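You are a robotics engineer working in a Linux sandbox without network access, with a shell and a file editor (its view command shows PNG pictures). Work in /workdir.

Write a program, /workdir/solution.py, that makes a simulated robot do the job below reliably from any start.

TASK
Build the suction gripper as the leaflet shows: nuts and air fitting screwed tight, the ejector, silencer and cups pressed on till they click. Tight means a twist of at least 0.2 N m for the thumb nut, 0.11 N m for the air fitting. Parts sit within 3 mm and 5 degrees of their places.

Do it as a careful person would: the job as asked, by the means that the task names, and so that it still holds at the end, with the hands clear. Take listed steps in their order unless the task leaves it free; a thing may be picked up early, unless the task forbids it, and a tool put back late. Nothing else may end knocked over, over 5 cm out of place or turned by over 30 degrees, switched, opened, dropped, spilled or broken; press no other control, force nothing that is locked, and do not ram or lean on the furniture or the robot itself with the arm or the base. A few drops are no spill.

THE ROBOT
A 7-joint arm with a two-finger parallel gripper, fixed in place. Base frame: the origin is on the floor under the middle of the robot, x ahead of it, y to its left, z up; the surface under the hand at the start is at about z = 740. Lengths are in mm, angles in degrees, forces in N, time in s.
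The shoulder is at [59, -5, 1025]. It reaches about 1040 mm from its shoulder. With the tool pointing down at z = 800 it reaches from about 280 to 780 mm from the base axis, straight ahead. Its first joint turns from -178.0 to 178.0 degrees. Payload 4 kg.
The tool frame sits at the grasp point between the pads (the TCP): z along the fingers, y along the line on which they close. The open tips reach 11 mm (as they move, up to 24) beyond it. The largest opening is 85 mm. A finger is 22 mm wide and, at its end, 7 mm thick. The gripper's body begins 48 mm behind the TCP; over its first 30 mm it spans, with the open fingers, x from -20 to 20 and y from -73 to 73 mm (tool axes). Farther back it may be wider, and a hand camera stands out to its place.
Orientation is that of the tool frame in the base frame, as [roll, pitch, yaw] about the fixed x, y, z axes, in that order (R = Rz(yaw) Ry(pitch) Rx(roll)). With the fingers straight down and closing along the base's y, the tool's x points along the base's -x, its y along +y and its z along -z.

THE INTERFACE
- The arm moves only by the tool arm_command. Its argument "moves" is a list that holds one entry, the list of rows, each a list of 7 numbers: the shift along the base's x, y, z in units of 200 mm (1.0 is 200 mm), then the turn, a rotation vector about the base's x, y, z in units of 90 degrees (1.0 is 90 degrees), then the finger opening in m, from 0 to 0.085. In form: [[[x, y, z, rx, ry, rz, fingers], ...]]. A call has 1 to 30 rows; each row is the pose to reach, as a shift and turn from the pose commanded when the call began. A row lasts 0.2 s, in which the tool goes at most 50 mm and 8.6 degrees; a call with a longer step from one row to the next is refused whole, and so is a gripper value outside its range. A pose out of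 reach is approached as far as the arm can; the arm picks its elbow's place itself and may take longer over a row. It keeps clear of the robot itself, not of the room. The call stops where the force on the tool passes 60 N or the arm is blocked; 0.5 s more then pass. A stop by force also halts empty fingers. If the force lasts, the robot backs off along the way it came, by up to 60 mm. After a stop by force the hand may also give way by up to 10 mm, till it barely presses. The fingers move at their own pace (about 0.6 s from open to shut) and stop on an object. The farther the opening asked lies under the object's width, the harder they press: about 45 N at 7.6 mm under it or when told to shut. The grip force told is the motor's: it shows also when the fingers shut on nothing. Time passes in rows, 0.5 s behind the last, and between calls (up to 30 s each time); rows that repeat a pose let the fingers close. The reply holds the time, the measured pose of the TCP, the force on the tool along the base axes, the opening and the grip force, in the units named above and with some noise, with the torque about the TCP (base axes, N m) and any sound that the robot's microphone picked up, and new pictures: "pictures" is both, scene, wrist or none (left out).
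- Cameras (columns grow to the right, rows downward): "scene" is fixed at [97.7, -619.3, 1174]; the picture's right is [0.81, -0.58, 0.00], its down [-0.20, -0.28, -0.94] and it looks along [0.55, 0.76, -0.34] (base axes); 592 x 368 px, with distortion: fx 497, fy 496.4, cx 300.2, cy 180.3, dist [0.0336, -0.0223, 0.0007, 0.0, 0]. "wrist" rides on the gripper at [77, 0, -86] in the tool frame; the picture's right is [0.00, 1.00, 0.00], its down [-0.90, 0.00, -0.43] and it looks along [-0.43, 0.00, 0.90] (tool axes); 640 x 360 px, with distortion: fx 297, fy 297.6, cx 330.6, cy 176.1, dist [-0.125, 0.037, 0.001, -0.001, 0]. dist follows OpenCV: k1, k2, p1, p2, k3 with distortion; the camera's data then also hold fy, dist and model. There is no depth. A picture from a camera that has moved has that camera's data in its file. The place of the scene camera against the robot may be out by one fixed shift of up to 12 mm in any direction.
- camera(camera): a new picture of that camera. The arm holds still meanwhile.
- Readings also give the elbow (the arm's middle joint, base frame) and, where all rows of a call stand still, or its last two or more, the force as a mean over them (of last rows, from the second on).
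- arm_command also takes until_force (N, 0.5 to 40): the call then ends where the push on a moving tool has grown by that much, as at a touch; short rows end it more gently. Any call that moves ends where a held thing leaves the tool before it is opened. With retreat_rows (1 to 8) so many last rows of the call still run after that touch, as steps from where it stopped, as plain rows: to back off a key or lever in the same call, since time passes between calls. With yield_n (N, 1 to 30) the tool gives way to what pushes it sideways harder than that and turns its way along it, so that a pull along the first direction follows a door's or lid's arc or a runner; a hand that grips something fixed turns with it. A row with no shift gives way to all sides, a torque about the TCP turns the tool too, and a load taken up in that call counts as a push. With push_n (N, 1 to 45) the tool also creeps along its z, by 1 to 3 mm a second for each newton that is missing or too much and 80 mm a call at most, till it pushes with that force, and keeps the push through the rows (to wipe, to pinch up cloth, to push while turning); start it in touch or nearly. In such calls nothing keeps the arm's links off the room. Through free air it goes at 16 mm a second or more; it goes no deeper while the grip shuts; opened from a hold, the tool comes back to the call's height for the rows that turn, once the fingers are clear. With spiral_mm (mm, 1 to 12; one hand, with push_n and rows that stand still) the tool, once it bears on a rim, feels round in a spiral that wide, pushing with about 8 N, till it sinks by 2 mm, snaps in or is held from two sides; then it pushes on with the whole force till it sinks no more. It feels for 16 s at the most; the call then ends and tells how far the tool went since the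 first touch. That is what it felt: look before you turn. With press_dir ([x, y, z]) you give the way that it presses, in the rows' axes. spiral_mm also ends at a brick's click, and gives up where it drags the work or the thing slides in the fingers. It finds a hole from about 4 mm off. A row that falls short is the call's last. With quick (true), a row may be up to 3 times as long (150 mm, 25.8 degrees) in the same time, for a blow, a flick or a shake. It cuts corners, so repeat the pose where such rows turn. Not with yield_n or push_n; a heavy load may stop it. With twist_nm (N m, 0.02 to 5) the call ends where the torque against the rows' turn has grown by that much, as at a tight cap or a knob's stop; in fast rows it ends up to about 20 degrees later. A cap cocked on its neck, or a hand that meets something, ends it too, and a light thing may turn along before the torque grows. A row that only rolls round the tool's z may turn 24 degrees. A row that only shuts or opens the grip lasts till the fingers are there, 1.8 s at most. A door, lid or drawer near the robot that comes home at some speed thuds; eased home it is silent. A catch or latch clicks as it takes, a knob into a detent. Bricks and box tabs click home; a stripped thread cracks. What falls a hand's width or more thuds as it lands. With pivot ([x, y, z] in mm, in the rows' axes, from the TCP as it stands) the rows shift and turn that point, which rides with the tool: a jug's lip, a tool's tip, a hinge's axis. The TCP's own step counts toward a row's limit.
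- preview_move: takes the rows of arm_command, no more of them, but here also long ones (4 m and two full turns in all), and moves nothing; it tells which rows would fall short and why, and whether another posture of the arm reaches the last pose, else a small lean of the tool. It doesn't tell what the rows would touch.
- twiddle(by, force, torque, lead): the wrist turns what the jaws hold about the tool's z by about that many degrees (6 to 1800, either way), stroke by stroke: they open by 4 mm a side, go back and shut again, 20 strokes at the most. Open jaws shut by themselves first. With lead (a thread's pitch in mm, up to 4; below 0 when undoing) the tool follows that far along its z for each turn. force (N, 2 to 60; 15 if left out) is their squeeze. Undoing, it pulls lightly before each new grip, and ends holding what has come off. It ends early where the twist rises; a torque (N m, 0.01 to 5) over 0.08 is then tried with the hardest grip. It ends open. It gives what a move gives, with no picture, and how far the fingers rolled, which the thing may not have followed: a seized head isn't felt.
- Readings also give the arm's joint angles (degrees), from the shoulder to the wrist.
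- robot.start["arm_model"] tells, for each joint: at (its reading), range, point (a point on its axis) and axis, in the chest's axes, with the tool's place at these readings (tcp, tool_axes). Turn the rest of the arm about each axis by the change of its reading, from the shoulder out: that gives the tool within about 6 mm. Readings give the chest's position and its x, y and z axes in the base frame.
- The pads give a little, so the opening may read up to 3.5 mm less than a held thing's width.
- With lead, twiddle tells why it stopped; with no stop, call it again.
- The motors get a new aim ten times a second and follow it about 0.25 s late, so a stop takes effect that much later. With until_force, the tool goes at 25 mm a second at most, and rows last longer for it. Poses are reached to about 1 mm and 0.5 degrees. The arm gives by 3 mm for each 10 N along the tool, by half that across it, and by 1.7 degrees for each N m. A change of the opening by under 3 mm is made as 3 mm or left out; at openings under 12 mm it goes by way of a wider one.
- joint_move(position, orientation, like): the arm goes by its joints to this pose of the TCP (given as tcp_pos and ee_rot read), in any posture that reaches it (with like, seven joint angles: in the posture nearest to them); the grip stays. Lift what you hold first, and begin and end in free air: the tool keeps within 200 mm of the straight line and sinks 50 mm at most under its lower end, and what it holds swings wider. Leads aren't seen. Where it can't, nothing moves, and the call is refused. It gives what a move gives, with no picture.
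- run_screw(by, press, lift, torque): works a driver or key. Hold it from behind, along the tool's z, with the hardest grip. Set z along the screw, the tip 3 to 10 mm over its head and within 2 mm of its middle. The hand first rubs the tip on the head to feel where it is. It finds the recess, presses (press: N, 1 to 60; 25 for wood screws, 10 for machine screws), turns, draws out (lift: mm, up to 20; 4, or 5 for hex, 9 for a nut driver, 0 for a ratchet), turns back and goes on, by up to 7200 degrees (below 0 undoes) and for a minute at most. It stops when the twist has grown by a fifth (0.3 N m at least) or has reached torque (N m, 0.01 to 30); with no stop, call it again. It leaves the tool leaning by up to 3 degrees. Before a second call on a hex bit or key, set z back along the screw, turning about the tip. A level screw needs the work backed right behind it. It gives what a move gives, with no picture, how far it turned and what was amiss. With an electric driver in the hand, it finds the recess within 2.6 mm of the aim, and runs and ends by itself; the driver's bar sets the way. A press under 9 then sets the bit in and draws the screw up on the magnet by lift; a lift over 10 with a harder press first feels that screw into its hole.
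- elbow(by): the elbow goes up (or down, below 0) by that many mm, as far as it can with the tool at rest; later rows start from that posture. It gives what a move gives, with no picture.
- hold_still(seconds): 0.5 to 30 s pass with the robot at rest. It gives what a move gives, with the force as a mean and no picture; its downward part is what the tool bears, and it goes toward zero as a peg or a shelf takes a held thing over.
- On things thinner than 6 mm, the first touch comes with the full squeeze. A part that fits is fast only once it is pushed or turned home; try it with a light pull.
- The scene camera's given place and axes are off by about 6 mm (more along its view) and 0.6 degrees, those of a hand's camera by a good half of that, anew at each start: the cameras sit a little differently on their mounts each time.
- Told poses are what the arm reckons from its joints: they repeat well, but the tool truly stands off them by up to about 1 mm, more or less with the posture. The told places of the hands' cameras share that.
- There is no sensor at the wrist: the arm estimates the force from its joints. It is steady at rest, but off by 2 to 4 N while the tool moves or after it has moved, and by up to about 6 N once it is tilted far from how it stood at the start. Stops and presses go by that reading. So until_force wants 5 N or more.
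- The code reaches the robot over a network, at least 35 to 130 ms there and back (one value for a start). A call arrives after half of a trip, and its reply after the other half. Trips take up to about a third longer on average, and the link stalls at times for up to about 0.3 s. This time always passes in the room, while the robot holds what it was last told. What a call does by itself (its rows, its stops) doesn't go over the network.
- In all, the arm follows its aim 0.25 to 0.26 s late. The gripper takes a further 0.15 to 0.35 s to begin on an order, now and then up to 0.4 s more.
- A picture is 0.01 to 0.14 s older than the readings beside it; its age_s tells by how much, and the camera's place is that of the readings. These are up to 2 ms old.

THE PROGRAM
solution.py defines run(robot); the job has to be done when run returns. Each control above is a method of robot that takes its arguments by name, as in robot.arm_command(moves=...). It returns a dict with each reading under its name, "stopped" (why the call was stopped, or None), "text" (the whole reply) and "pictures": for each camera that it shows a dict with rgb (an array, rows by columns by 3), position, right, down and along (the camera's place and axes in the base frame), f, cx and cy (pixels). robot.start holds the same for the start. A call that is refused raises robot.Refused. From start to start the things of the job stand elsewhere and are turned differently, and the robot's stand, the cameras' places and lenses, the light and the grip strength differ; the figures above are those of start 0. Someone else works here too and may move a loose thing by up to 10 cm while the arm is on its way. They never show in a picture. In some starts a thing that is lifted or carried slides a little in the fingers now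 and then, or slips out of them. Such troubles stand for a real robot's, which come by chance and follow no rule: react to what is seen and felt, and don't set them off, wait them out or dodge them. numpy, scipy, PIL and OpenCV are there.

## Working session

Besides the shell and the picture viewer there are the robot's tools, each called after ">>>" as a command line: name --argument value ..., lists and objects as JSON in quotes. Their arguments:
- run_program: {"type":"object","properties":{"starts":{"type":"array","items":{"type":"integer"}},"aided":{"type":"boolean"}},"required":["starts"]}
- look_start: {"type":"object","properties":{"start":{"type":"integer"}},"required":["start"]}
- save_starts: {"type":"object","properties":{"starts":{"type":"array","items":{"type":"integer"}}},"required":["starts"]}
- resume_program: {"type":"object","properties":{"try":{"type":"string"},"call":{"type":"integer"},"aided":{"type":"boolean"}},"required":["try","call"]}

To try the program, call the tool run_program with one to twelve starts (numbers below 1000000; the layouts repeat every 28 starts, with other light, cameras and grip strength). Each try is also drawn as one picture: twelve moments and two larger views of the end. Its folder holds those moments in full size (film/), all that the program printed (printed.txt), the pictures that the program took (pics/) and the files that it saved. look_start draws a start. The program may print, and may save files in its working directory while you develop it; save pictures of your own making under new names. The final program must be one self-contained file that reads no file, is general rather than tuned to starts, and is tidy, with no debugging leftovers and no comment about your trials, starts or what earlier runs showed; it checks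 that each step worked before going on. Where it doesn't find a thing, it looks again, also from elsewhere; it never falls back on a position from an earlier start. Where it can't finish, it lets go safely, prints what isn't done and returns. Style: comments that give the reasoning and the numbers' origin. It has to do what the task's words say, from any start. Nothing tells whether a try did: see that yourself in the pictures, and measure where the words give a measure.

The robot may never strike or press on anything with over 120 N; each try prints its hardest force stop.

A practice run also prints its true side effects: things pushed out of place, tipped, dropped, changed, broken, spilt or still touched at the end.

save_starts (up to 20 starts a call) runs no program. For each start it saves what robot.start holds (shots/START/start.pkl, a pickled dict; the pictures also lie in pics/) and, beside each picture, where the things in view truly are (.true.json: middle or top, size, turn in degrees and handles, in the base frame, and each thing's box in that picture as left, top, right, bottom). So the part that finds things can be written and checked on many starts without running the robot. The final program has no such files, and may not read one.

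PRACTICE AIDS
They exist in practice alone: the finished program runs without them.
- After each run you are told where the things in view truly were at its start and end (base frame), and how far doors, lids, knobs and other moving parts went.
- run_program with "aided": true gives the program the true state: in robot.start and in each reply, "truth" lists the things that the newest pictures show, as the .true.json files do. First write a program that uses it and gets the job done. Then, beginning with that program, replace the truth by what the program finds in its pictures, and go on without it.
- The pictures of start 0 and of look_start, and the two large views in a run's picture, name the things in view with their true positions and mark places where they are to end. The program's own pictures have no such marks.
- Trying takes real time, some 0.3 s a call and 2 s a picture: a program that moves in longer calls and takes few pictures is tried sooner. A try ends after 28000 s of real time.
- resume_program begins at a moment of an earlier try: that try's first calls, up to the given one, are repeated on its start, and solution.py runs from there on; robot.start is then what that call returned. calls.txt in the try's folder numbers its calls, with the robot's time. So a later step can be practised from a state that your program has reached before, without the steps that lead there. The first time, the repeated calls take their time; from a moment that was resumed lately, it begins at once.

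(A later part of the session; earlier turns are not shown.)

>>> run_program --starts '[17,18,19,68,29,31,33,39,43,37,36,44]' --aided true

```text
start 17: the program ran to its end; ended at 1517 s after 395 calls; force stops 0; side effects: none; picture: runs/019_start17/film.png
truly, at the start (base frame, mm): gripper manifold middle [554.0, 180.0, 778.0], turned -90.0 degrees; bronze filter middle [327.0, 416.0, 747.0], turned -169.0 degrees; cup stem middle [672.0, 359.0, 779.0], turned -121.0 degrees; bronze filter middle [632.0, 300.0, 757.0], turned 172.0 degrees; cup stem middle [328.0, 332.0, 769.0], turned -6.0 degrees; bronze filter middle [687.0, 422.0, 748.0], turned 90.0 degrees; cup stem middle [477.0, 476.0, 779.0], turned 49.0 degrees; bronze filter middle [397.0, 488.0, 757.0], turned 129.0 degrees; cup stem middle [541.0, 305.0, 779.0], turned 147.0 degrees; clamp plate middle [375.0, 126.0, 770.0], turned 90.0 degrees; thumb nut middle [461.0, 146.0, 757.0], turned 169.0 degrees; thumb nut middle [394.0, 281.0, 757.0], turned -122.0 degrees; air fitting middle [353.0, -36.0, 761.0], turned -14.0 degrees; ejector cartridge middle [698.0, 212.0, 751.0], turned -151.0 degrees; silencer middle [711.0, -40.0, 751.0], turned 74.0 degrees; suction cup middle [452.0, 205.0, 765.0], turned -9.0 degrees
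truly, at the end (base frame, mm): gripper manifold middle [555.0, 181.0, 778.0], turned -90.0 degrees; cup stem middle [507.0, 149.0, 807.0], turned -122.0 degrees; cup stem middle [508.0, 213.0, 807.0], turned -6.0 degrees; cup stem middle [559.0, 148.0, 807.0], turned 48.0 degrees; cup stem middle [560.0, 213.0, 807.0], turned 146.0 degrees; clamp plate middle [534.0, 181.0, 804.0], turned 89.0 degrees; thumb nut middle [533.0, 103.0, 805.0], turned 147.0 degrees; thumb nut middle [534.0, 259.0, 805.0], turned -144.0 degrees; air fitting middle [596.0, 140.0, 796.0], turned -89.0 degrees; ejector cartridge middle [597.0, 220.0, 793.0], turned -78.0 degrees; silencer middle [597.0, 220.0, 827.0], turned 149.0 degrees; suction cup middle [559.0, 148.0, 842.0], turned 6.0 degrees; suction cup middle [560.0, 213.0, 842.0], turned 20.0 degrees; suction cup middle [508.0, 213.0, 842.0], turned 90.0 degrees; suction cup middle [507.0, 149.0, 842.0], turned -167.0 degrees; suction gripper kit board middle [508.0, 180.0, 749.0], turned -90.0 degrees
The suction gripper is built.
seats 17 real 2185

start 18: the program ran to its end; ended at 1608 s after 412 calls; force stops 0; side effects: none; picture: runs/019_start18/film.png
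truly, at the start (base frame, mm): gripper manifold middle [654.0, 30.0, 778.0], turned -90.0 degrees; bronze filter middle [689.0, 228.0, 757.0], turned -137.0 degrees; cup stem middle [459.0, 327.0, 779.0], turned -67.0 degrees; bronze filter middle [561.0, -8.0, 757.0], turned -180.0 degrees; cup stem middle [639.0, 261.0, 779.0], turned -178.0 degrees; bronze filter middle [428.0, 64.0, 747.0], turned 141.0 degrees; cup stem middle [747.0, 283.0, 779.0], turned -74.0 degrees; bronze filter middle [605.0, 302.0, 757.0], turned 39.0 degrees; cup stem middle [757.0, 19.0, 779.0], turned 87.0 degrees; clamp plate middle [493.0, 30.0, 770.0], turned -90.0 degrees; thumb nut middle [562.0, 350.0, 749.0], turned 92.0 degrees; thumb nut middle [506.0, 291.0, 757.0], turned -170.0 degrees; air fitting middle [575.0, -275.0, 761.0], turned 70.0 degrees; ejector cartridge middle [587.0, -221.0, 761.0], turned 66.0 degrees; silencer middle [649.0, -239.0, 761.0], turned -9.0 degrees; suction cup middle [513.0, -144.0, 765.0], turned 144.0 degrees
truly, at the end (base frame, mm): gripper manifold middle [655.0, 30.0, 778.0], turned -91.0 degrees; cup stem middle [660.0, -2.0, 807.0], turned -68.0 degrees; cup stem middle [661.0, 62.0, 807.0], turned -180.0 degrees; cup stem middle [607.0, -1.0, 807.0], turned -74.0 degrees; cup stem middle [609.0, 63.0, 807.0], turned 100.0 degrees; clamp plate middle [635.0, 31.0, 804.0], turned -91.0 degrees; thumb nut middle [632.0, -47.0, 805.0], turned 54.0 degrees; thumb nut middle [636.0, 109.0, 805.0], turned 166.0 degrees; air fitting middle [696.0, -11.0, 796.0], turned -179.0 degrees; ejector cartridge middle [698.0, 69.0, 794.0], turned 16.0 degrees; silencer middle [698.0, 69.0, 827.0], turned -16.0 degrees; suction cup middle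 [660.0, -2.0, 842.0], turned 159.0 degrees; suction cup middle [607.0, -1.0, 842.0], turned -33.0 degrees; suction cup middle [609.0, 63.0, 842.0], turned -113.0 degrees; suction cup middle [661.0, 62.0, 842.0], turned 59.0 degrees; suction gripper kit board middle [608.0, 30.0, 749.0], turned -90.0 degrees
The suction gripper is built.
seats 17 real 2372 #120  hold what they should

start 19: the program ran to its end; ended at 1403 s after 351 calls; force stops 0; side effects: none; picture: runs/019_start19/film.png
truly, at the start (base frame, mm): gripper manifold middle [554.0, 130.0, 778.0], turned -90.0 degrees; bronze filter middle [663.0, 319.0, 757.0], turned -93.0 degrees; cup stem middle [582.0, 433.0, 779.0], turned -116.0 degrees; bronze filter middle [346.0, 436.0, 757.0], turned 6.0 degrees; cup stem middle [326.0, 215.0, 769.0], turned 18.0 degrees; bronze filter middle [355.0, 97.0, 757.0], turned -49.0 degrees; cup stem middle [387.0, 435.0, 779.0], turned -59.0 degrees; bronze filter middle [360.0, 31.0, 757.0], turned -92.0 degrees; cup stem middle [365.0, -54.0, 779.0], turned 14.0 degrees; clamp plate middle [426.0, 157.0, 770.0], turned -91.0 degrees; thumb nut middle [373.0, 347.0, 757.0], turned -17.0 degrees; thumb nut middle [333.0, 158.0, 749.0], turned -176.0 degrees; air fitting middle [665.0, 114.0, 761.0], turned -77.0 degrees; ejector cartridge middle [667.0, 63.0, 761.0], turned 118.0 degrees; silencer middle [649.0, -48.0, 761.0], turned 123.0 degrees; suction cup middle [657.0, 259.0, 765.0], turned -58.0 degrees
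truly, at the end (base frame, mm): gripper manifold middle [554.0, 130.0, 778.0], turned -91.0 degrees; cup stem middle [506.0, 99.0, 807.0], turned -118.0 degrees; cup stem middle [558.0, 98.0, 807.0], turned 17.0 degrees; cup stem middle [560.0, 162.0, 807.0], turned -60.0 degrees; cup stem middle [508.0, 163.0, 807.0], turned 42.0 degrees; clamp plate middle [533.0, 131.0, 804.0], turned -91.0 degrees; thumb nut middle [535.0, 208.0, 805.0], turned -38.0 degrees; thumb nut middle [532.0, 53.0, 805.0], turned 142.0 degrees; air fitting middle [595.0, 89.0, 796.0], turned -55.0 degrees; ejector cartridge middle [597.0, 169.0, 794.0], turned 176.0 degrees; silencer middle [597.0, 169.0, 827.0], turned -171.0 degrees; suction cup middle [506.0, 99.0, 842.0], turned 167.0 degrees; suction cup middle [508.0, 163.0, 842.0], turned -76.0 degrees; suction cup middle [560.0, 162.0, 842.0], turned 176.0 degrees; suction cup middle [558.0, 98.0, 842.0], turned 93.0 degrees; suction gripper kit board middle [508.0, 130.0, 749.0], turned -90.0 degrees
The suction gripper is built.
seats 17 real 2230

start 68: the program ran to its end; ended at 1067 s after 264 calls; force stops 0; side effects: none; picture: runs/019_start68/film.png
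truly, at the start (base frame, mm): gripper manifold middle [554.0, 130.0, 778.0], turned -90.0 degrees; bronze filter middle [660.0, 388.0, 757.0], turned 175.0 degrees; cup stem middle [530.0, 4.0, 779.0], turned 148.0 degrees; bronze filter middle [563.0, 453.0, 748.0], turned -180.0 degrees; cup stem middle [346.0, 409.0, 779.0], turned -10.0 degrees; bronze filter middle [420.0, 452.0, 747.0], turned -48.0 degrees; cup stem middle [497.0, 494.0, 749.0], turned 22.0 degrees; bronze filter middle [328.0, 307.0, 748.0], turned -90.0 degrees; cup stem middle [472.0, 335.0, 779.0], turned -6.0 degrees; clamp plate middle [393.0, 130.0, 770.0], turned -90.0 degrees; thumb nut middle [569.0, 363.0, 757.0], turned 104.0 degrees; thumb nut middle [662.0, 307.0, 757.0], turned 159.0 degrees; air fitting middle [466.0, 125.0, 761.0], turned 51.0 degrees; ejector cartridge middle [663.0, 133.0, 761.0], turned 138.0 degrees; silencer middle [310.0, -9.0, 752.0], turned -150.0 degrees; suction cup middle [384.0, -62.0, 765.0], turned -52.0 degrees
truly, at the end (base frame, mm): gripper manifold middle [554.0, 130.0, 778.0], turned -90.0 degrees; cup stem middle [507.0, 163.0, 807.0], turned 162.0 degrees; cup stem middle [558.0, 98.0, 807.0], turned -10.0 degrees; cup stem middle [506.0, 99.0, 807.0], turned 152.0 degrees; cup stem middle [559.0, 162.0, 807.0], turned -6.0 degrees; clamp plate middle [533.0, 131.0, 804.0], turned -90.0 degrees; thumb nut middle [533.0, 208.0, 805.0], turned 87.0 degrees; thumb nut middle [532.0, 52.0, 805.0], turned 140.0 degrees; air fitting middle [468.0, 125.0, 761.0], turned -9.0 degrees; ejector cartridge middle [664.0, 135.0, 761.0], turned 45.0 degrees; silencer middle [310.0, -9.0, 752.0], turned -150.0 degrees; suction cup middle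 [384.0, -62.0, 765.0], turned -52.0 degrees; suction cup middle [380.0, -124.0, 765.0], turned 95.0 degrees; suction cup middle [628.0, -146.0, 765.0], turned 127.0 degrees; suction cup middle [540.0, -134.0, 765.0], turned 64.0 degrees; suction gripper kit board middle [508.0, 130.0, 749.0], turned -90.0 degrees
Not finished, as there is no room to take the air fitting. Not fitted: air fitting, ejector, silencer, cup, cup, cup, cup.
seats 10 real 1477 #30  hold what they should; #262 o take the air fitting

start 29: the program ran to its end; ended at 1523 s after 408 calls; force stops 0; side effects: none; picture: runs/019_start29/film.png
truly, at the start (base frame, mm): gripper manifold middle [654.0, 30.0, 778.0], turned -90.0 degrees; bronze filter middle [573.0, 379.0, 747.0], turned -84.0 degrees; cup stem middle [764.0, 308.0, 779.0], turned -50.0 degrees; bronze filter middle [509.0, 207.0, 757.0], turned 92.0 degrees; cup stem middle [530.0, 257.0, 779.0], turned -42.0 degrees; bronze filter middle [701.0, 328.0, 757.0], turned -19.0 degrees; cup stem middle [620.0, 303.0, 779.0], turned 72.0 degrees; bronze filter middle [757.0, 237.0, 757.0], turned 76.0 degrees; cup stem middle [480.0, 338.0, 779.0], turned 147.0 degrees; clamp plate middle [525.0, -1.0, 770.0], turned 89.0 degrees; thumb nut middle [436.0, 183.0, 752.0], turned -125.0 degrees; thumb nut middle [444.0, 252.0, 757.0], turned -41.0 degrees; air fitting middle [575.0, -247.0, 761.0], turned 157.0 degrees; ejector cartridge middle [648.0, -101.0, 761.0], turned -8.0 degrees; silencer middle [515.0, -221.0, 761.0], turned 166.0 degrees; suction cup middle [752.0, 170.0, 765.0], turned -128.0 degrees
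truly, at the end (base frame, mm): gripper manifold middle [654.0, 30.0, 778.0], turned -90.0 degrees; cup stem middle [607.0, -3.0, 807.0], turned -51.0 degrees; cup stem middle [659.0, -2.0, 807.0], turned -41.0 degrees; cup stem middle [658.0, 62.0, 807.0], turned 72.0 degrees; cup stem middle [606.0, 61.0, 807.0], turned 147.0 degrees; clamp plate middle [632.0, 30.0, 804.0], turned -90.0 degrees; thumb nut middle [633.0, -49.0, 805.0], turned 158.0 degrees; thumb nut middle [632.0, 107.0, 805.0], turned -64.0 degrees; air fitting middle [696.0, -10.0, 796.0], turned -111.0 degrees; ejector cartridge middle [696.0, 70.0, 794.0], turned 57.0 degrees; silencer middle [696.0, 70.0, 827.0], turned -8.0 degrees; suction cup middle [659.0, -2.0, 842.0], turned -128.0 degrees; suction cup middle [606.0, 61.0, 842.0], turned 105.0 degrees; suction cup middle [658.0, 62.0, 842.0], turned -131.0 degrees; suction cup middle [607.0, -3.0, 842.0], turned -68.0 degrees; suction gripper kit board middle [608.0, 30.0, 749.0], turned -90.0 degrees
The suction gripper is built.
seats 17 real 2299 #231 s now the measured one

start 31: the program ran to its end; ended at 1450 s after 381 calls; force stops 0; side effects: none; picture: runs/019_start31/film.png
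truly, at the start (base frame, mm): gripper manifold middle [604.0, -20.0, 778.0], turned -90.0 degrees; bronze filter middle [505.0, 306.0, 747.0], turned 103.0 degrees; cup stem middle [710.0, 244.0, 779.0], turned 173.0 degrees; bronze filter middle [469.0, 245.0, 757.0], turned 89.0 degrees; cup stem middle [472.0, 98.0, 779.0], turned -99.0 degrees; bronze filter middle [522.0, 240.0, 757.0], turned 167.0 degrees; cup stem middle [700.0, 73.0, 779.0], turned -27.0 degrees; bronze filter middle [670.0, 238.0, 757.0], turned -76.0 degrees; cup stem middle [380.0, 141.0, 769.0], turned -137.0 degrees; clamp plate middle [443.0, -20.0, 770.0], turned -90.0 degrees; thumb nut middle [436.0, 297.0, 753.0], turned -5.0 degrees; thumb nut middle [555.0, 201.0, 757.0], turned 72.0 degrees; air fitting middle [715.0, -225.0, 761.0], turned 85.0 degrees; ejector cartridge middle [779.0, -348.0, 751.0], turned -59.0 degrees; silencer middle [584.0, -159.0, 761.0], turned -5.0 degrees; suction cup middle [713.0, -17.0, 765.0], turned -154.0 degrees
truly, at the end (base frame, mm): gripper manifold middle [604.0, -20.0, 778.0], turned -91.0 degrees; cup stem middle [556.0, -51.0, 807.0], turned 172.0 degrees; cup stem middle [609.0, 12.0, 807.0], turned -99.0 degrees; cup stem middle [608.0, -52.0, 807.0], turned -28.0 degrees; cup stem middle [557.0, 13.0, 807.0], turned -138.0 degrees; clamp plate middle [582.0, -19.0, 804.0], turned 89.0 degrees; thumb nut middle [582.0, -97.0, 805.0], turned -12.0 degrees; thumb nut middle [584.0, 59.0, 805.0], turned 49.0 degrees; air fitting middle [645.0, -60.0, 796.0], turned -7.0 degrees; ejector cartridge middle [646.0, 20.0, 793.0], turned 42.0 degrees; silencer middle [646.0, 20.0, 827.0], turned 37.0 degrees; suction cup middle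 [608.0, -52.0, 842.0], turned -154.0 degrees; suction cup middle [556.0, -51.0, 842.0], turned -148.0 degrees; suction cup middle [557.0, 13.0, 842.0], turned 46.0 degrees; suction cup middle [609.0, 12.0, 842.0], turned 26.0 degrees; suction gripper kit board middle [558.0, -20.0, 749.0], turned -90.0 degrees
The suction gripper is built.
seats 17 real 2109 #225 the hand met something

start 33: the program ran to its end; ended at 1430 s after 371 calls; force stops 0; side effects: none; picture: runs/019_start33/film.png
truly, at the start (base frame, mm): gripper manifold middle [654.0, 80.0, 778.0], turned -90.0 degrees; bronze filter middle [563.0, 130.0, 757.0], turned 40.0 degrees; cup stem middle [660.0, 358.0, 779.0], turned 69.0 degrees; bronze filter middle [559.0, 47.0, 757.0], turned -24.0 degrees; cup stem middle [473.0, 370.0, 779.0], turned -33.0 degrees; bronze filter middle [711.0, 299.0, 757.0], turned -79.0 degrees; cup stem middle [772.0, 113.0, 779.0], turned 151.0 degrees; bronze filter middle [591.0, 341.0, 757.0], turned -128.0 degrees; cup stem middle [425.0, 74.0, 769.0], turned -27.0 degrees; clamp plate middle [495.0, 217.0, 770.0], turned 90.0 degrees; thumb nut middle [523.0, 372.0, 757.0], turned 23.0 degrees; thumb nut middle [732.0, 350.0, 757.0], turned -19.0 degrees; air fitting middle [806.0, -164.0, 751.0], turned -41.0 degrees; ejector cartridge middle [583.0, -116.0, 761.0], turned 101.0 degrees; silencer middle [597.0, -73.0, 762.0], turned -46.0 degrees; suction cup middle [713.0, -89.0, 765.0], turned 178.0 degrees
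truly, at the end (base frame, mm): gripper manifold middle [655.0, 80.0, 778.0], turned -90.0 degrees; cup stem middle [608.0, 113.0, 807.0], turned 69.0 degrees; cup stem middle [660.0, 112.0, 807.0], turned -33.0 degrees; cup stem middle [608.0, 49.0, 807.0], turned 150.0 degrees; cup stem middle [660.0, 48.0, 807.0], turned -28.0 degrees; clamp plate middle [634.0, 80.0, 804.0], turned -90.0 degrees; thumb nut middle [634.0, 158.0, 805.0], turned 1.0 degrees; thumb nut middle [633.0, 2.0, 805.0], turned -43.0 degrees; air fitting middle [697.0, 40.0, 796.0], turned 147.0 degrees; ejector cartridge middle [697.0, 120.0, 794.0], turned -168.0 degrees; silencer middle [697.0, 120.0, 827.0], turned -5.0 degrees; suction cup middle [608.0, 113.0, 842.0], turned -107.0 degrees; suction cup middle [608.0, 49.0, 842.0], turned 165.0 degrees; suction cup middle [660.0, 112.0, 842.0], turned 66.0 degrees; suction cup middle [660.0, 48.0, 842.0], turned 71.0 degrees; suction gripper kit board middle [608.0, 80.0, 749.0], turned -90.0 degrees
The suction gripper is built.
seats 17 real 2201

start 39: the program ran to its end; ended at 1538 s after 411 calls; force stops 0; side effects: none; picture: runs/019_start39/film.png
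truly, at the start (base frame, mm): gripper manifold middle [654.0, -20.0, 778.0], turned -90.0 degrees; bronze filter middle [701.0, 203.0, 757.0], turned 117.0 degrees; cup stem middle [529.0, 105.0, 779.0], turned -19.0 degrees; bronze filter middle [713.0, 299.0, 747.0], turned -18.0 degrees; cup stem middle [760.0, 253.0, 779.0], turned -77.0 degrees; bronze filter middle [607.0, 307.0, 747.0], turned -141.0 degrees; cup stem middle [452.0, 87.0, 779.0], turned 57.0 degrees; bronze filter middle [696.0, 256.0, 757.0], turned 165.0 degrees; cup stem middle [426.0, 165.0, 769.0], turned 110.0 degrees; clamp plate middle [465.0, -40.0, 770.0], turned 95.0 degrees; thumb nut middle [636.0, 223.0, 757.0], turned -2.0 degrees; thumb nut middle [503.0, 234.0, 757.0], turned 160.0 degrees; air fitting middle [660.0, -302.0, 761.0], turned 86.0 degrees; ejector cartridge middle [455.0, -273.0, 761.0], turned 133.0 degrees; silencer middle [586.0, -177.0, 761.0], turned -165.0 degrees; suction cup middle [485.0, -201.0, 765.0], turned -47.0 degrees
truly, at the end (base frame, mm): gripper manifold middle [655.0, -19.0, 778.0], turned -91.0 degrees; cup stem middle [660.0, 13.0, 807.0], turned -20.0 degrees; cup stem middle [607.0, -50.0, 807.0], turned -77.0 degrees; cup stem middle [659.0, -51.0, 807.0], turned 56.0 degrees; cup stem middle [608.0, 14.0, 807.0], turned 109.0 degrees; clamp plate middle [633.0, -18.0, 804.0], turned 89.0 degrees; thumb nut middle [632.0, -97.0, 805.0], turned -21.0 degrees; thumb nut middle [635.0, 59.0, 805.0], turned 140.0 degrees; air fitting middle [696.0, -60.0, 796.0], turned 159.0 degrees; ejector cartridge middle [697.0, 20.0, 794.0], turned -169.0 degrees; silencer middle [698.0, 20.0, 827.0], turned -11.0 degrees; suction cup middle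 [660.0, 13.0, 842.0], turned 88.0 degrees; suction cup middle [659.0, -51.0, 842.0], turned 59.0 degrees; suction cup middle [608.0, 14.0, 842.0], turned 80.0 degrees; suction cup middle [607.0, -50.0, 842.0], turned -171.0 degrees; suction gripper kit board middle [608.0, -20.0, 749.0], turned -90.0 degrees
The suction gripper is built.
seats 17 real 2323

start 43: the program ran to its end; ended at 522 s after 142 calls; force stops 0; side effects: sg stem0 on the floor; sg filter3 on the floor; picture: runs/019_start43/film.png
truly, at the start (base frame, mm): gripper manifold middle [719.0, 99.0, 778.0], turned 171.0 degrees; bronze filter middle [727.0, 234.0, 757.0], turned 176.0 degrees; cup stem middle [498.0, 303.0, 779.0], turned 70.0 degrees; bronze filter middle [795.0, 209.0, 757.0], turned -54.0 degrees; cup stem middle [538.0, 252.0, 779.0], turned 52.0 degrees; bronze filter middle [689.0, 223.0, 757.0], turned 116.0 degrees; cup stem middle [795.0, 419.0, 779.0], turned 31.0 degrees; bronze filter middle [451.0, 365.0, 748.0], turned 63.0 degrees; cup stem middle [506.0, 434.0, 779.0], turned 152.0 degrees; clamp plate middle [543.0, 130.0, 770.0], turned -90.0 degrees; thumb nut middle [710.0, 392.0, 757.0], turned 38.0 degrees; thumb nut middle [569.0, 413.0, 757.0], turned -124.0 degrees; air fitting middle [611.0, -17.0, 761.0], turned -59.0 degrees; ejector cartridge middle [472.0, -11.0, 754.0], turned -138.0 degrees; silencer middle [637.0, -91.0, 762.0], turned 176.0 degrees; suction cup middle [879.0, -163.0, 755.0], turned -176.0 degrees
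truly, at the end (base frame, mm): gripper manifold middle [719.0, 99.0, 778.0], turned 171.0 degrees; cup stem middle [-125.0, 335.0, 9.0], turned -92.0 degrees; bronze filter middle [686.0, 99.0, 771.0], turned -43.0 degrees; cup stem middle [538.0, 252.0, 779.0], turned 52.0 degrees; cup stem middle [795.0, 419.0, 779.0], turned 31.0 degrees; cup stem middle [506.0, 434.0, 779.0], turned 152.0 degrees; clamp plate middle [543.0, 130.0, 770.0], turned -90.0 degrees; thumb nut middle [710.0, 392.0, 757.0], turned 38.0 degrees; thumb nut middle [569.0, 413.0, 757.0], turned -124.0 degrees; air fitting middle [611.0, -17.0, 761.0], turned -59.0 degrees; ejector cartridge middle [472.0, -11.0, 754.0], turned -138.0 degrees; silencer middle [637.0, -92.0, 762.0], turned 176.0 degrees; suction cup middle [879.0, -163.0, 755.0], turned -176.0 degrees; suction cup middle [687.0, -139.0, 765.0], turned -17.0 degrees; suction cup middle [496.0, -78.0, 765.0], turned -102.0 degrees; suction cup middle [555.0, -48.0, 765.0], turned -29.0 degrees
Not finished, as no filter was found. Not fitted: filter, stem, stem, stem, stem, thumb nut, thumb nut, air fitting, ejector, silencer, cup, cup, cup, cup, plate.
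seats 3 real 765 #140 no filter was found

start 37: the program ran to its end; ended at 1506 s after 405 calls; force stops 0; side effects: none; picture: runs/019_start37/film.png
truly, at the start (base frame, mm): gripper manifold middle [604.0, 130.0, 778.0], turned -90.0 degrees; bronze filter middle [652.0, 450.0, 747.0], turned -82.0 degrees; cup stem middle [716.0, 197.0, 779.0], turned -121.0 degrees; bronze filter middle [698.0, 426.0, 757.0], turned -21.0 degrees; cup stem middle [517.0, 494.0, 749.0], turned 36.0 degrees; bronze filter middle [645.0, 343.0, 757.0], turned 176.0 degrees; cup stem middle [599.0, 465.0, 766.0], turned 3.0 degrees; bronze filter middle [434.0, 392.0, 757.0], turned 72.0 degrees; cup stem middle [710.0, 299.0, 779.0], turned -66.0 degrees; clamp plate middle [399.0, 106.0, 767.0], turned -88.0 degrees; thumb nut middle [512.0, 122.0, 757.0], turned -75.0 degrees; thumb nut middle [516.0, 367.0, 757.0], turned -105.0 degrees; air fitting middle [413.0, -80.0, 761.0], turned -152.0 degrees; ejector cartridge middle [691.0, -144.0, 761.0], turned -34.0 degrees; silencer middle [470.0, -131.0, 762.0], turned -29.0 degrees; suction cup middle [641.0, -136.0, 765.0], turned 26.0 degrees
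truly, at the end (base frame, mm): gripper manifold middle [604.0, 130.0, 778.0], turned -91.0 degrees; cup stem middle [610.0, 162.0, 807.0], turned -122.0 degrees; cup stem middle [557.0, 99.0, 807.0], turned -13.0 degrees; cup stem middle [558.0, 163.0, 807.0], turned 57.0 degrees; clamp plate middle [583.0, 130.0, 804.0], turned -91.0 degrees; thumb nut middle [585.0, 209.0, 805.0], turned -99.0 degrees; thumb nut middle [582.0, 53.0, 805.0], turned -110.0 degrees; air fitting middle [646.0, 90.0, 796.0], turned 171.0 degrees; ejector cartridge middle [647.0, 170.0, 794.0], turned 154.0 degrees; silencer middle [647.0, 170.0, 827.0], turned -163.0 degrees; suction cup middle [558.0, 163.0, 842.0], turned 116.0 degrees; suction cup middle [557.0, 99.0, 842.0], turned -139.0 degrees; suction cup middle [609.0, 98.0, 842.0], turned -31.0 degrees; suction cup middle [610.0, 162.0, 842.0], turned -173.0 degrees; suction gripper kit board middle [558.0, 130.0, 749.0], turned -90.0 degrees; suction gripper leaflet middle [874.0, 54.0, 873.0], turned -89.0 degrees
The suction gripper is built.
seats 17 real 2231

start 36: the program ran to its end; ended at 1476 s after 389 calls; force stops 0; side effects: none; picture: runs/019_start36/film.png
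truly, at the start (base frame, mm): gripper manifold middle [600.0, 153.0, 778.0], turned 1.0 degrees; bronze filter middle [481.0, 316.0, 757.0], turned 97.0 degrees; cup stem middle [385.0, 390.0, 769.0], turned -6.0 degrees; bronze filter middle [661.0, 294.0, 757.0], turned 54.0 degrees; cup stem middle [540.0, 416.0, 779.0], turned 91.0 degrees; bronze filter middle [441.0, 535.0, 747.0], turned -115.0 degrees; cup stem middle [712.0, 295.0, 779.0], turned -83.0 degrees; bronze filter middle [705.0, 394.0, 757.0], turned -36.0 degrees; cup stem middle [558.0, 465.0, 779.0], turned -72.0 degrees; clamp plate middle [444.0, 191.0, 770.0], turned -91.0 degrees; thumb nut middle [661.0, 490.0, 757.0], turned -43.0 degrees; thumb nut middle [593.0, 292.0, 757.0], turned -29.0 degrees; air fitting middle [609.0, 39.0, 761.0], turned 3.0 degrees; ejector cartridge middle [706.0, -16.0, 761.0], turned 73.0 degrees; silencer middle [545.0, 275.0, 761.0], turned 100.0 degrees; suction cup middle [613.0, -99.0, 765.0], turned -138.0 degrees
truly, at the end (base frame, mm): gripper manifold middle [601.0, 153.0, 778.0], turned 0.0 degrees; cup stem middle [569.0, 158.0, 807.0], turned -7.0 degrees; cup stem middle [633.0, 158.0, 807.0], turned 91.0 degrees; cup stem middle [633.0, 105.0, 807.0], turned -84.0 degrees; cup stem middle [569.0, 106.0, 807.0], turned -72.0 degrees; clamp plate middle [601.0, 131.0, 804.0], turned -180.0 degrees; thumb nut middle [679.0, 132.0, 805.0], turned -66.0 degrees; thumb nut middle [523.0, 132.0, 805.0], turned -52.0 degrees; air fitting middle [641.0, 195.0, 796.0], turned 162.0 degrees; ejector cartridge middle [561.0, 195.0, 793.0], turned -56.0 degrees; silencer middle [561.0, 195.0, 827.0], turned 125.0 degrees; suction cup middle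 [633.0, 158.0, 842.0], turned -108.0 degrees; suction cup middle [569.0, 158.0, 842.0], turned -13.0 degrees; suction cup middle [569.0, 106.0, 842.0], turned 75.0 degrees; suction cup middle [633.0, 105.0, 842.0], turned 0.0 degrees; suction gripper kit board middle [559.0, 188.0, 749.0], turned -91.0 degrees
The suction gripper is built.
seats 17 real 2227

start 44: the program ran to its end; ended at 1540 s after 411 calls; force stops 0; side effects: none; picture: runs/019_start44/film.png
truly, at the start (base frame, mm): gripper manifold middle [743.0, 20.0, 778.0], turned -91.0 degrees; bronze filter middle [750.0, 147.0, 757.0], turned 173.0 degrees; cup stem middle [587.0, 358.0, 769.0], turned -12.0 degrees; bronze filter middle [652.0, 227.0, 757.0], turned 153.0 degrees; cup stem middle [807.0, 167.0, 779.0], turned -168.0 degrees; bronze filter middle [581.0, 148.0, 757.0], turned -177.0 degrees; cup stem middle [769.0, 289.0, 779.0], turned -38.0 degrees; bronze filter middle [622.0, 314.0, 757.0], turned 88.0 degrees; cup stem middle [539.0, 353.0, 769.0], turned 91.0 degrees; clamp plate middle [526.0, 29.0, 770.0], turned -78.0 degrees; thumb nut middle [732.0, 233.0, 757.0], turned -74.0 degrees; thumb nut middle [486.0, 323.0, 753.0], turned -149.0 degrees; air fitting middle [643.0, -136.0, 761.0], turned 11.0 degrees; ejector cartridge middle [797.0, -266.0, 761.0], turned 2.0 degrees; silencer middle [813.0, -191.0, 761.0], turned 162.0 degrees; suction cup middle [573.0, -103.0, 765.0], turned -174.0 degrees
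truly, at the end (base frame, mm): gripper manifold middle [708.0, 14.0, 778.0], turned -92.0 degrees; cup stem middle [714.0, 46.0, 807.0], turned -12.0 degrees; cup stem middle [662.0, 47.0, 807.0], turned -169.0 degrees; cup stem middle [660.0, -17.0, 807.0], turned -37.0 degrees; cup stem middle [711.0, -18.0, 807.0], turned 87.0 degrees; clamp plate middle [686.0, 14.0, 804.0], turned 88.0 degrees; thumb nut middle [690.0, 92.0, 805.0], turned -97.0 degrees; thumb nut middle [684.0, -63.0, 805.0], turned 141.0 degrees; air fitting middle [748.0, -28.0, 796.0], turned 177.0 degrees; ejector cartridge middle [751.0, 52.0, 793.0], turned -168.0 degrees; silencer middle [751.0, 52.0, 827.0], turned 169.0 degrees; suction cup middle [714.0, 46.0, 842.0], turned -54.0 degrees; suction cup middle [662.0, 47.0, 842.0], turned -132.0 degrees; suction cup middle [660.0, -17.0, 842.0], turned -140.0 degrees; suction cup middle [711.0, -18.0, 842.0], turned 128.0 degrees; suction gripper kit board middle [658.0, 30.0, 749.0], turned -90.0 degrees
The suction gripper is built.
seats 17 real 2284 #98 s now the measured one
```

```bash
cd /workdir && cat tmp/lg.sh; grep -n "STEP\|!!" runs/019_start43/log.txt | cut -c1-200; grep -n "#10[0-9] \|#9[0-9] " runs/019_start43/log.txt | head -1; tail -75 runs/019_start43/log.txt | cut -c1-230
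```

```text
#!/bin/sh
# lg.sh run from to [width]: compact log between calls
awk -v a="#$2" -v b="#$3" '$1==a{p=1} p{print} $1==b{exit}' /workdir/runs/$1/log.txt | sed "s/stopped in row \([0-9]*\): the force on the tool changed.*/STOP\1/; s/arm_c //; s/'until_force'/uf/; s/  */ /g; s/\[ /[/g" | grep -v "^ *[<>] inspect\|< back_off\|> back_off\|< fetch\|> take" | cut -c1-${4:-170}
1:=== STEP 0 take_stock
44:=== STEP 1 fit filter (-32, 4.5)
74: [filt 0.71]=== STEP 2 fit filter (32, 4.5)
122: [filt 0.26]=== STEP 3 fit filter (-32, -47.5)
177: [filt 0.95]=== STEP 4 fit filter (32, -47.5)
236:  !! choose Unfinished('no filter was found')
174: #90 t292.9 arm_c 14 {'until_force': 6} [753.9 144.3 815.8] F [-1.5 -0.  -0.3] w15.7 g32.7    
  #85 t282.3 arm_c 1  [628.2 223.3 782.7] F [-0.7  0.4  0.5] w15.7 g32.8    
  #86 t283.5 arm_c 3  [627.6 224.1 794. ] F [ 0.   0.  -0.4] w15.7 g32.9    
> hover filter (-32, -47.5)
 #87 t285.4 elbow  {'by': 300} [628.  223.9 794.6] F [-0.4 -0.4  0.3] w15.7 g32.5   {'out of reach, approached as far as the arm can': 'row 1'} 
 #88 t288.5 arm_c 12  [754.2 144.2 830.7] F [-1.4  0.3 -0.6] w15.7 g33.1  PIC  
 slab [95.  63.1] 1 [718.4  98.9 788.2] yaw170.58 tilt0.0 share0.74
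< hover ([753.8 144.4 820.7],.)
> enter [753.8 144.4 820.7] (3.60,5) 6 False
 #89 t289.6 arm_c 2  [754.1 144.2 830.7] F [-1.4  0.4 -0.5] w15.7 g32.5    
 #90 t292.9 arm_c 14 {'until_force': 6} [753.9 144.3 815.8] F [-1.5 -0.  -0.3] w15.7 g32.7    
#91 t294.1 arm_c 1  [753.9 144.4 816.1] F [-1.5 -0.2 -0.4] w28.8 g0.0    
#92 t295.7 arm_c 5  [753.8 144.4 861.1] F [-0.9  0.4 -1.4] w28.8 g0.2  PIC  
 [filt 0.95]=== STEP 4 fit filter (32, -47.5)
> fetch filter 0.00
 > choose filter ()
  > survey 1.00 0
   #93 t299.3 arm_c 14  [ 496.6 -148.   913.8] F [-0.9  0.1 -0.7] w85.1 g0.1  PIC  
   #94 t301.9 arm_c 9  [496.6  36.8 913.9] F [-1.5  0.3 -0.7] w85.1 g0.0  PIC  
   #95 t304.5 arm_c 9  [496.7 227.2 913.2] F [-1.5  0.4 -0.6] w85.1 g0.1  PIC  
   #96 t307.1 arm_c 9  [496.4 412.2 914.1] F [-0.5 -0.4 -0.4] w85.1 g0.1  PIC  
   #97 t308.8 arm_c 5  [618.6 412.  909.5] F [-1.8  1.  -0.2] w85.1 g0.0  PIC  
   #98 t311.5 arm_c 9  [618.4 227.1 909.9] F [-0.6 -0.9 -1.4] w85.1 g0.1  PIC  
   #99 t313.7 arm_c 7  [618.3  37.5 909.5] F [-0.8  0.2 -0.2] w85.1 g0.0  PIC  
   #100 t315.9 arm_c 7  [ 618.8 -147.5  909.4] F [-1.5 -0.6 -1.3] w85.1 g0.1  PIC  
   #101 t317.9 arm_c 6  [ 746.5 -147.4  898. ] F [-1.6  0.3  0.2] w85.1 g0.1  PIC  
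   #102 t320.4 arm_c 9  [746.6  37.8 898. ] F [-1.8 -0.2  0.3] w85.1 g0.0  PIC  
   #103 t322.6 arm_c 7  [746.3 227.6 897.9] F [-1.5  0.4 -0.7] w85.1 g0.1  PIC  
   #104 t325.2 arm_c 9  [745.1 412.7 897.3] F [-1.9 -0.4 -0.7] w85.1 g0.1  PIC  
  found 35s <cup [ 687.4 -138.6  765.3] ax[  0   0 100] s0.51> <cup [555.2 -47.7 765.2] ax[  0   0 100] s0.48> <cup [ 879.3 -162.1  755.7] ax[   3   -1 -100] s0.48> <cup [496.2 -77.5 765.2] ax[  0   0 100] s0.42> <ejector [472.1 -
  > survey 1.35 0
   #105 t352.3 arm_c 23  [ 445.1 -246.2  913.8] F [-1.8 -0.5 -0. ] w85.1 g0.0  PIC  
   #106 t354.9 arm_c 9  [444.3   4.2 913.9] F [-1.  -0.1 -1.1] w85.1 g0.1  PIC  
   #107 t357.5 arm_c 9  [443.6 260.4 913.9] F [-0.8  0.7  0.1] w85.1 g0.0  PIC  
   #108 t360.4 arm_c 11  [444.1 510.1 913.8] F [-0.6  0.2 -1.5] w85.1 g0.0  PIC  
   #109 t362.4 arm_c 6  [607.6 510.2 906.6] F [-2.2  0.2 -0.7] w85.1 g0.1  PIC  
   #110 t365.2 arm_c 10  [618.3 260.8 909.8] F [-1.   0.1 -0.5] w85.1 g0.0  PIC  
   #111 t368.2 arm_c 11  [618.6   4.2 910.3] F [-2.  -0.9 -0.1] w85.1 g0.0  PIC  
   #112 t370.9 arm_c 10  [ 618.6 -245.7  909.5] F [-1.9 -0.9 -0.6] w85.1 g0.0  PIC  
   #113 t373.6 arm_c 9  [ 794.3 -245.6  951.4] F [-2.4 -0.3  0.3] w85.1 g0.0  PIC  
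   #114 t376.6 arm_c 11  [802.5   4.3 897.9] F [-1.3  0.3 -1. ] w85.1 g0.1  PIC  
   #115 t379.6 arm_c 11  [802.4 261.  897.3] F [-2.1  0.1 -0.1] w85.1 g0.0  PIC  
   #116 t382.6 arm_c 11  [740.4 510.2 921.3] F [-2.3 -0.1 -0.1] w85.1 g0.1  PIC  
  found 24s <cup [555.1 -47.2 765.2] ax[  0   0 100] s0.48> <cup [ 687.3 -138.3  765.3] ax[  0   0 100] s0.47> <cup [495.9 -77.3 765.2] ax[  0   0 100] s0.47> <cup [ 879.3 -162.3  755.4] ax[   0   -1 -100] s0.42> <ejector [471.5 -
  > survey 1.15 30
   #117 t406.3 arm_c 24  [ 475.4 -195.8  914.6] F [-0.8 -0.  -1.2] w85.1 g0.0  PIC  
   #118 t409.1 arm_c 10  [475.   16.9 914.2] F [-0.5  0.1 -0.6] w85.1 g0.1  PIC  
   #119 t411.9 arm_c 10  [474.6 235.5 913.9] F [-0.8  0.7 -1.2] w85.1 g0.0  PIC  
   #120 t414.7 arm_c 10  [474.8 447.9 913.2] F [-0.4  1.4 -0.5] w85.1 g0.0  PIC  
   #121 t417.1 arm_c 8  [623.1 434.3 909.6] F [-0.5 -0.   0.1] w85.1 g0.0  PIC  
   #122 t419.9 arm_c 10  [623.  220.9 909.9] F [-1.1 -0.7 -0.6] w85.1 g0.1  PIC  
   #123 t422.7 arm_c 10  [622.9   2.9 909.2] F [-0.2  0.1  0.2] w85.1 g0.0  PIC  
   #124 t425.5 arm_c 10  [ 624.3 -209.9  909.3] F [-1.7 -1.1 -0.6] w85.1 g0.1  PIC  
   #125 t427.9 arm_c 8  [ 775.9 -227.9  924.5] F [-0.4 -0.6 -0.6] w85.1 g0.1  PIC  
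   #126 t430.7 arm_c 10  [778.9 -12.9 897.8] F [-1.4  0.7 -0.8] w85.1 g0.1  PIC  
   #127 t433.5 arm_c 10  [779.4 205.4 897.9] F [-1.7 -0.1 -0.1] w85.1 g0.1  PIC  
   #128 t436.3 arm_c 10  [778.8 418.8 898.3] F [-1.6  0.3 -1.9] w85.1 g0.1  PIC  
  found 27s <cup [ 687.5 -138.8  765.3] ax[  0   0 100] s0.48> <cup [496.  -77.4 765.2] ax[  0   0 100] s0.47> <cup [ 879.5 -162.3  755.4] ax[  -1    0 -100] s0.47> <cup [555.1 -47.6 765.2] ax[  0   0 100] s0.45> <ejector [472.  -
  > survey 0.80 -30
   #129 t462.7 arm_c 18  [529.6 -86.2 914.4] F [-1.7 -0.2 -0.9] w85.1 g0.1  PIC  
   #130 t465.1 arm_c 8  [529.5  61.7 914.3] F [-1.4 -0.4 -1.6] w85.1 g0.1  PIC  
   #131 t467.5 arm_c 8  [528.3 214.3 914.4] F [-1.6  0.3 -1.1] w85.1 g0.1  PIC  
   #132 t469.9 arm_c 8  [529.  361.6 913.5] F [-1.4  0.3  0.2] w85.1 g0.0  PIC  
   #133 t472.0 arm_c 7  [624.6 376.2 909.3] F [-1.5 -0.8 -0.1] w85.1 g0.0  PIC  
   #134 t474.4 arm_c 8  [624.  227.6 909.6] F [-1.1 -0.7  0.1] w85.1 g0.1  PIC  
   #135 t476.8 arm_c 8  [625.3  75.8 909.5] F [-2.1 -0.3 -0.6] w85.1 g0.0  PIC  
   #136 t479.2 arm_c 8  [624.8 -72.2 909.5] F [-1.6 -0.7 -0.3] w85.1 g0.0  PIC  
   #137 t481.4 arm_c 7  [724.8 -55.1 897.9] F [-1.1 -0.7 -0.6] w85.1 g0.1  PIC  
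   #138 t483.7 arm_c 8  [724.7  92.  897.5] F [-0.9 -0.5 -0.1] w85.1 g0.0  PIC  
   #139 t486.1 arm_c 8  [724.2 243.9 897.8] F [-1.3 -0.5  0.9] w85.1 g0.0  PIC  
   #140 t488.5 arm_c 8  [706.8 402.4 886.5] F [-1.2  0.3 -0.1] w85.1 g0.1  PIC  
  found 32s <cup [555.2 -47.6 765.2] ax[  0   0 100] s0.50> <cup [ 687.3 -138.7  765.3] ax[  0   0 100] s0.48> <cup [496.  -77.7 765.2] ax[  0   0 100] s0.44> <ejector [472.4 -11.2 754.4] ax[-79  59 -18] s0.48> <thumb nut [709.7 3
  !! choose Unfinished('no filter was found')
PRINT Not finished, as no filter was found. Not fitted: filter, stem, stem, stem, stem, thumb nut, thumb nut, air fitting, ejector, silencer, cup, cup, cup, cup, plate.
#141 t517.6 arm_c 4  [ 705.2  399.9 1001. ] F [-1.8 -0.3 -0.7] w85.1 g0.1    
#142 t521.8 joint  {'position': [490.0, 49.9, 1064.8], 'orientation': [180.0, -11.999999999999991, 0.0], 'like': [6.632514615138462, 20, 0, 90, 0, 60, 0]} [ 489.9   50.2 1064.7] F [-0.4 -0.4 -1.2] w85.1 g0.0    
```

View /workdir/runs/019_start43/film.png

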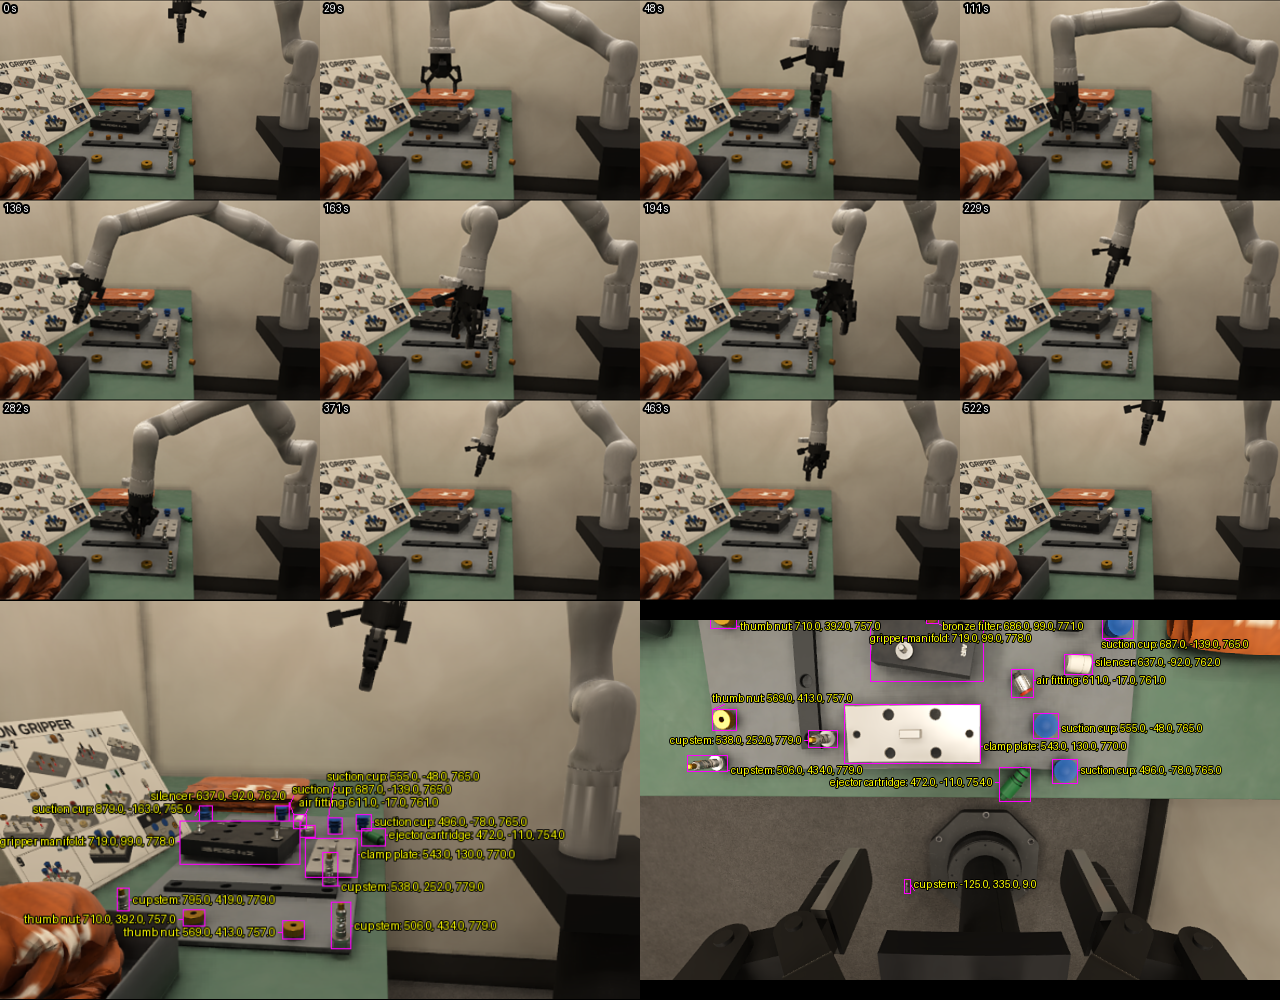

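```bash
cd /workdir && tmp/lg.sh 019_start43 36 86 210
```

```text
 #36 t133.6 20 [754.2 129.7 826.3] F [-0.4 -1.1 0.4] w85.1 g0.1 PIC 
 #37 t136.0 8 [830. 222.8 823.9] F [-0.7 -0.3 -0. ] w85.1 g0.0 PIC 
 #38 t138.2 7 [716.5 260.3 827. ] F [-2.3 0.1 -0.8] w85.1 g0.0 PIC 
 found 3s <filter [794.9 209.7 757.2] ax[0 0 100] s0.43> | gone filter
 < plan_grasp <G1 [795.5 210.4 778. ] lean20 yaw45 w16/29 c13.6 d0.5>
 > in_the_way <filter [794.9 209.7 757.2] ax[0 0 100] s0.43> <G1 [795.5 210.4 778. ] lean20 yaw45 w16/29 c13.6 d0.5>
 #39 t142.9 7 [795.3 211.7 798.3] F [-1.2 -0.1 0. ] w28.8 g0.1 
 #40 t145.3 5 {uf: 9} [795.4 209.7 783. ] F [-1.2 -0.5 -0.4] w28.8 g0.1 
 #41 t146.9 5 {uf: 8} [795.8 210. 777.7] F [-0.6 0. -0.2] w28.8 g0.0 
 #42 t148.1 1 [795.8 210. 777.7] F [-0.9 -0.1 -0.4] w15.4 g33.1 
 #43 t149.2 3 [795.9 210.2 789.8] F [-0.9 -0.2 -1.6] w15.4 g32.3 
 > put_down
 < plan_put_down <G1 [548.8 349.4 778.2] lean20 yaw45 w16/28 c3.1 d0.5>
 #44 t153.0 13 [548.8 350.1 788.7] F [-0.8 -0.4 -0.9] w15.4 g32.6 
 #45 t155.4 9 {uf: 6} [548.6 349.4 779. ] F [-1. -0.1 -1.1] w15.4 g33.0 
 #46 t156.6 1 [548.6 349.3 777.7] F [-0.9 0. -0.8] w28.2 g0.1 
 #47 t158.0 4 [548.4 349.6 808.7] F [-1.6 0.3 -2. ] w28.2 g0.0 
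 < put_down [548. 348.7 758.5]
 #48 t160.5 9 [541.2 254. 844.9] F [-1.5 -0.3 -0.9] w85.1 g0.1 PIC 
 #49 t162.9 8 [587. 379.8 815.4] F [-0.9 -0.7 -0.1] w85.1 g0.0 PIC 
 #50 t165.3 8 [457.5 369.6 828.2] F [-0.9 -0.7 -1.1] w85.1 g0.1 PIC 
 found 8s <thumb nut [568.6 413.4 757.1] ax[0 0 100] s0.47> <filter [548. 348.7 757.1] ax[0 0 100] s0.40> | gone thumb nut stem filter
 < plan_grasp <G0 [548. 348.7 780.4] lean0 yaw-60 w16/29 c0.0 d0.0>
 > in_the_way <filter [548. 348.7 757.1] ax[0 0 100] s0.40> <G0 [548. 348.7 780.4] lean0 yaw-60 w16/29 c0.0 d0.0>
 #51 t172.9 18 [548.1 348.6 799.9] F [-0.8 0.8 0.2] w29.1 g0.1 
 #52 t174.5 5 {uf: 9} [547.6 348.4 785.9] F [-1.4 1.6 -0.4] w29.1 g0.1 
 #53 t176.1 5 {uf: 8} [547.9 348.5 780.3] F [-1.6 1.5 -0.9] w29.1 g0.0 
 #54 t177.3 1 [548.1 349. 780.5] F [-1.9 1.1 -0.8] w15.7 g32.4 
 #55 t178.5 3 [548. 348.9 792.8] F [-2.1 0.5 -0.9] w15.7 g33.0 
> hover filter (32, 4.5)
 #56 t182.5 15 [687. 99.9 828.3] F [-0.3 0.4 -0.4] w15.7 g32.3 PIC 
 slab [95. 63.1] 1 [718.7 98.9 788.2] yaw170.62 tilt0.0 share0.84
< hover ([686.4 99.6 818.4],.)
> enter [686.4 99.6 818.4] (3.60,5) 6 False
 #57 t183.5 2 [687. 100. 828.4] F [-0.2 0.4 -0.4] w15.7 g32.9 
 #58 t186.9 14 {uf: 6} [686. 99.7 813.9] F [-0.1 0.5 -0.1] w15.7 g32.7 
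#59 t188.1 1 [686. 99.7 814. ] F [-0.1 0.5 -0.1] w29.1 g0.0 
#60 t189.9 6 [686.1 99.4 859.1] F [0.3 -0.3 -0.1] w29.1 g0.2 PIC 
 [filt 0.26]=== STEP 3 fit filter (-32, -47.5)
> fetch filter 15.00
 > choose filter ()
 < plan_grasp <G1 [441.8 370.2 768. ] lean27 yaw150 w16/29 c18.3 d5.3>
 < choose <filter [450.7 365.1 748.3] ax[-86 50 4] s0.31>
 #61 t194.5 17 [451.4 275. 817.4] F [-1.3 -0.6 -0.6] w85.1 g0.0 PIC 
 #62 t196.8 8 [485.2 401.4 804.5] F [-1.3 0.4 -1.3] w85.1 g0.1 PIC {'heard': 'thud'} 
 #63 t199.2 8 [358.3 373.8 818.3] F [-0.1 -0.2 -1.1] w85.1 g0.1 PIC {'heard': 'thud, thud, thud, thud'} 
 found 3s | gone filter
 #64 t202.9 11 [497.8 230. 982.6] F [-0.4 -1.2 -0.6] w85.1 g0.1 PIC 
 #65 t205.9 11 [565. 474.6 958.1] F [-1.6 -0.2 -0.4] w85.1 g0.1 PIC 
 #66 t208.8 11 [317.4 422.3 982.7] F [-0.9 0. -1.1] w85.1 g0.0 PIC 
 found 2s <stem [505.5 434.7 779.1] ax[0 0 100] s0.52> <stem [571.9 419. 778.6] ax[-12 -35 -93] s0.32> | gone thumb nut stem
 > choose filter ()
 > survey 1.00 0
 #67 t215.1 20 [497. -148.2 914.3] F [-1.5 -0.2 0.3] w85.1 g0.0 PIC 
 #68 t217.7 9 [496.9 37.2 913.9] F [-1. 1.2 0. ] w85.1 g0.0 PIC 
 #69 t219.9 7 [496.5 227.3 914.3] F [-0.7 0.9 -1.5] w85.1 g0.0 PIC 
 #70 t222.5 9 [496.7 412.2 913.5] F [-0.8 0.1 -0.4] w85.1 g0.1 PIC 
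 #71 t224.6 7 [618.5 412.3 909.2] F [-0.1 -1.4 -0.1] w85.1 g0.0 PIC 
 #72 t226.8 7 [618.3 227.6 909.4] F [-2. -0.5 -1.2] w85.1 g0.0 PIC 
 #73 t229.4 9 [618.7 37. 910.1] F [-1.5 -0.9 -0.3] w85.1 g0.1 PIC 
 #74 t231.9 9 [618.6 -147.6 909.8] F [-1.6 -0.4 -0.7] w85.1 g0.1 PIC 
 #75 t234.3 8 [746.7 -147.6 898.1] F [-2.1 -1. -0.3] w85.1 g0.1 PIC 
 #76 t236.9 9 [746.6 37.6 897.6] F [-1.2 -0. -0.4] w85.1 g0.0 PIC 
 #77 t239.4 9 [746.5 227.8 897.7] F [-1.7 -0.4 0.3] w85.1 g0.0 PIC 
 #78 t242.0 9 [745.6 412.8 897.9] F [-1.6 0.1 0.5] w85.1 g0.1 PIC 
 found 45s <cup [687.3 -138.5 765.3] ax[0 0 100] s0.51> <cup [879.5 -162.1 755.5] ax[2 0 -100] s0.48> <cup [555.3 -47.6 765.2] ax[0 0 100] s0.47> <cup [496.2 -77.6 765.2] ax[0 0 100] s0.44> <ejector [472.1 -10.
 < plan_grasp <G0 [632. 218.9 780.4] lean0 yaw-75 w16/29 c0.0 d0.0>
 < choose <filter [632. 218.9 757.2] ax[0 0 100] s0.35>
 #79 t267.6 12 [598.5 135.4 826.5] F [-1.3 -0.6 -0.4] w85.1 g0.0 PIC 
 #80 t269.9 8 [677.9 239. 813.9] F [-0.9 -0.2 0.4] w85.1 g0.1 PIC 
 #81 t271.9 6 [549.3 262.4 827.2] F [-0.3 -0.5 -0.9] w85.1 g0.1 PIC 
 found 5s <filter [631. 218.4 757.2] ax[0 0 100] s0.41> | gone filter
 < plan_grasp <G0 [627.9 223.8 782.4] lean15 yaw-60 w16/29 c0.1 d0.0>
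 > in_the_way <filter [631. 218.4 757.2] ax[0 0 100] s0.41> <G0 [627.9 223.8 782.4] lean15 yaw-60 w16/29 c0.1 d0.0>
 #82 t277.8 12 [628.5 223.6 802. ] F [-0.7 -0.1 -0.6] w28.8 g0.0 
 #83 t279.4 5 {uf: 9} [628.2 224.3 788.5] F [-0.9 0. -0.4] w28.8 g0.1 
 #84 t281.1 6 {uf: 8} [628.2 223.2 782.6] F [-0.6 0.4 0.4] w28.8 g0.0 
 #85 t282.3 1 [628.2 223.3 782.7] F [-0.7 0.4 0.5] w15.7 g32.8 
 #86 t283.5 3 [627.6 224.1 794. ] F [0. 0. -0.4] w15.7 g32.9 
```

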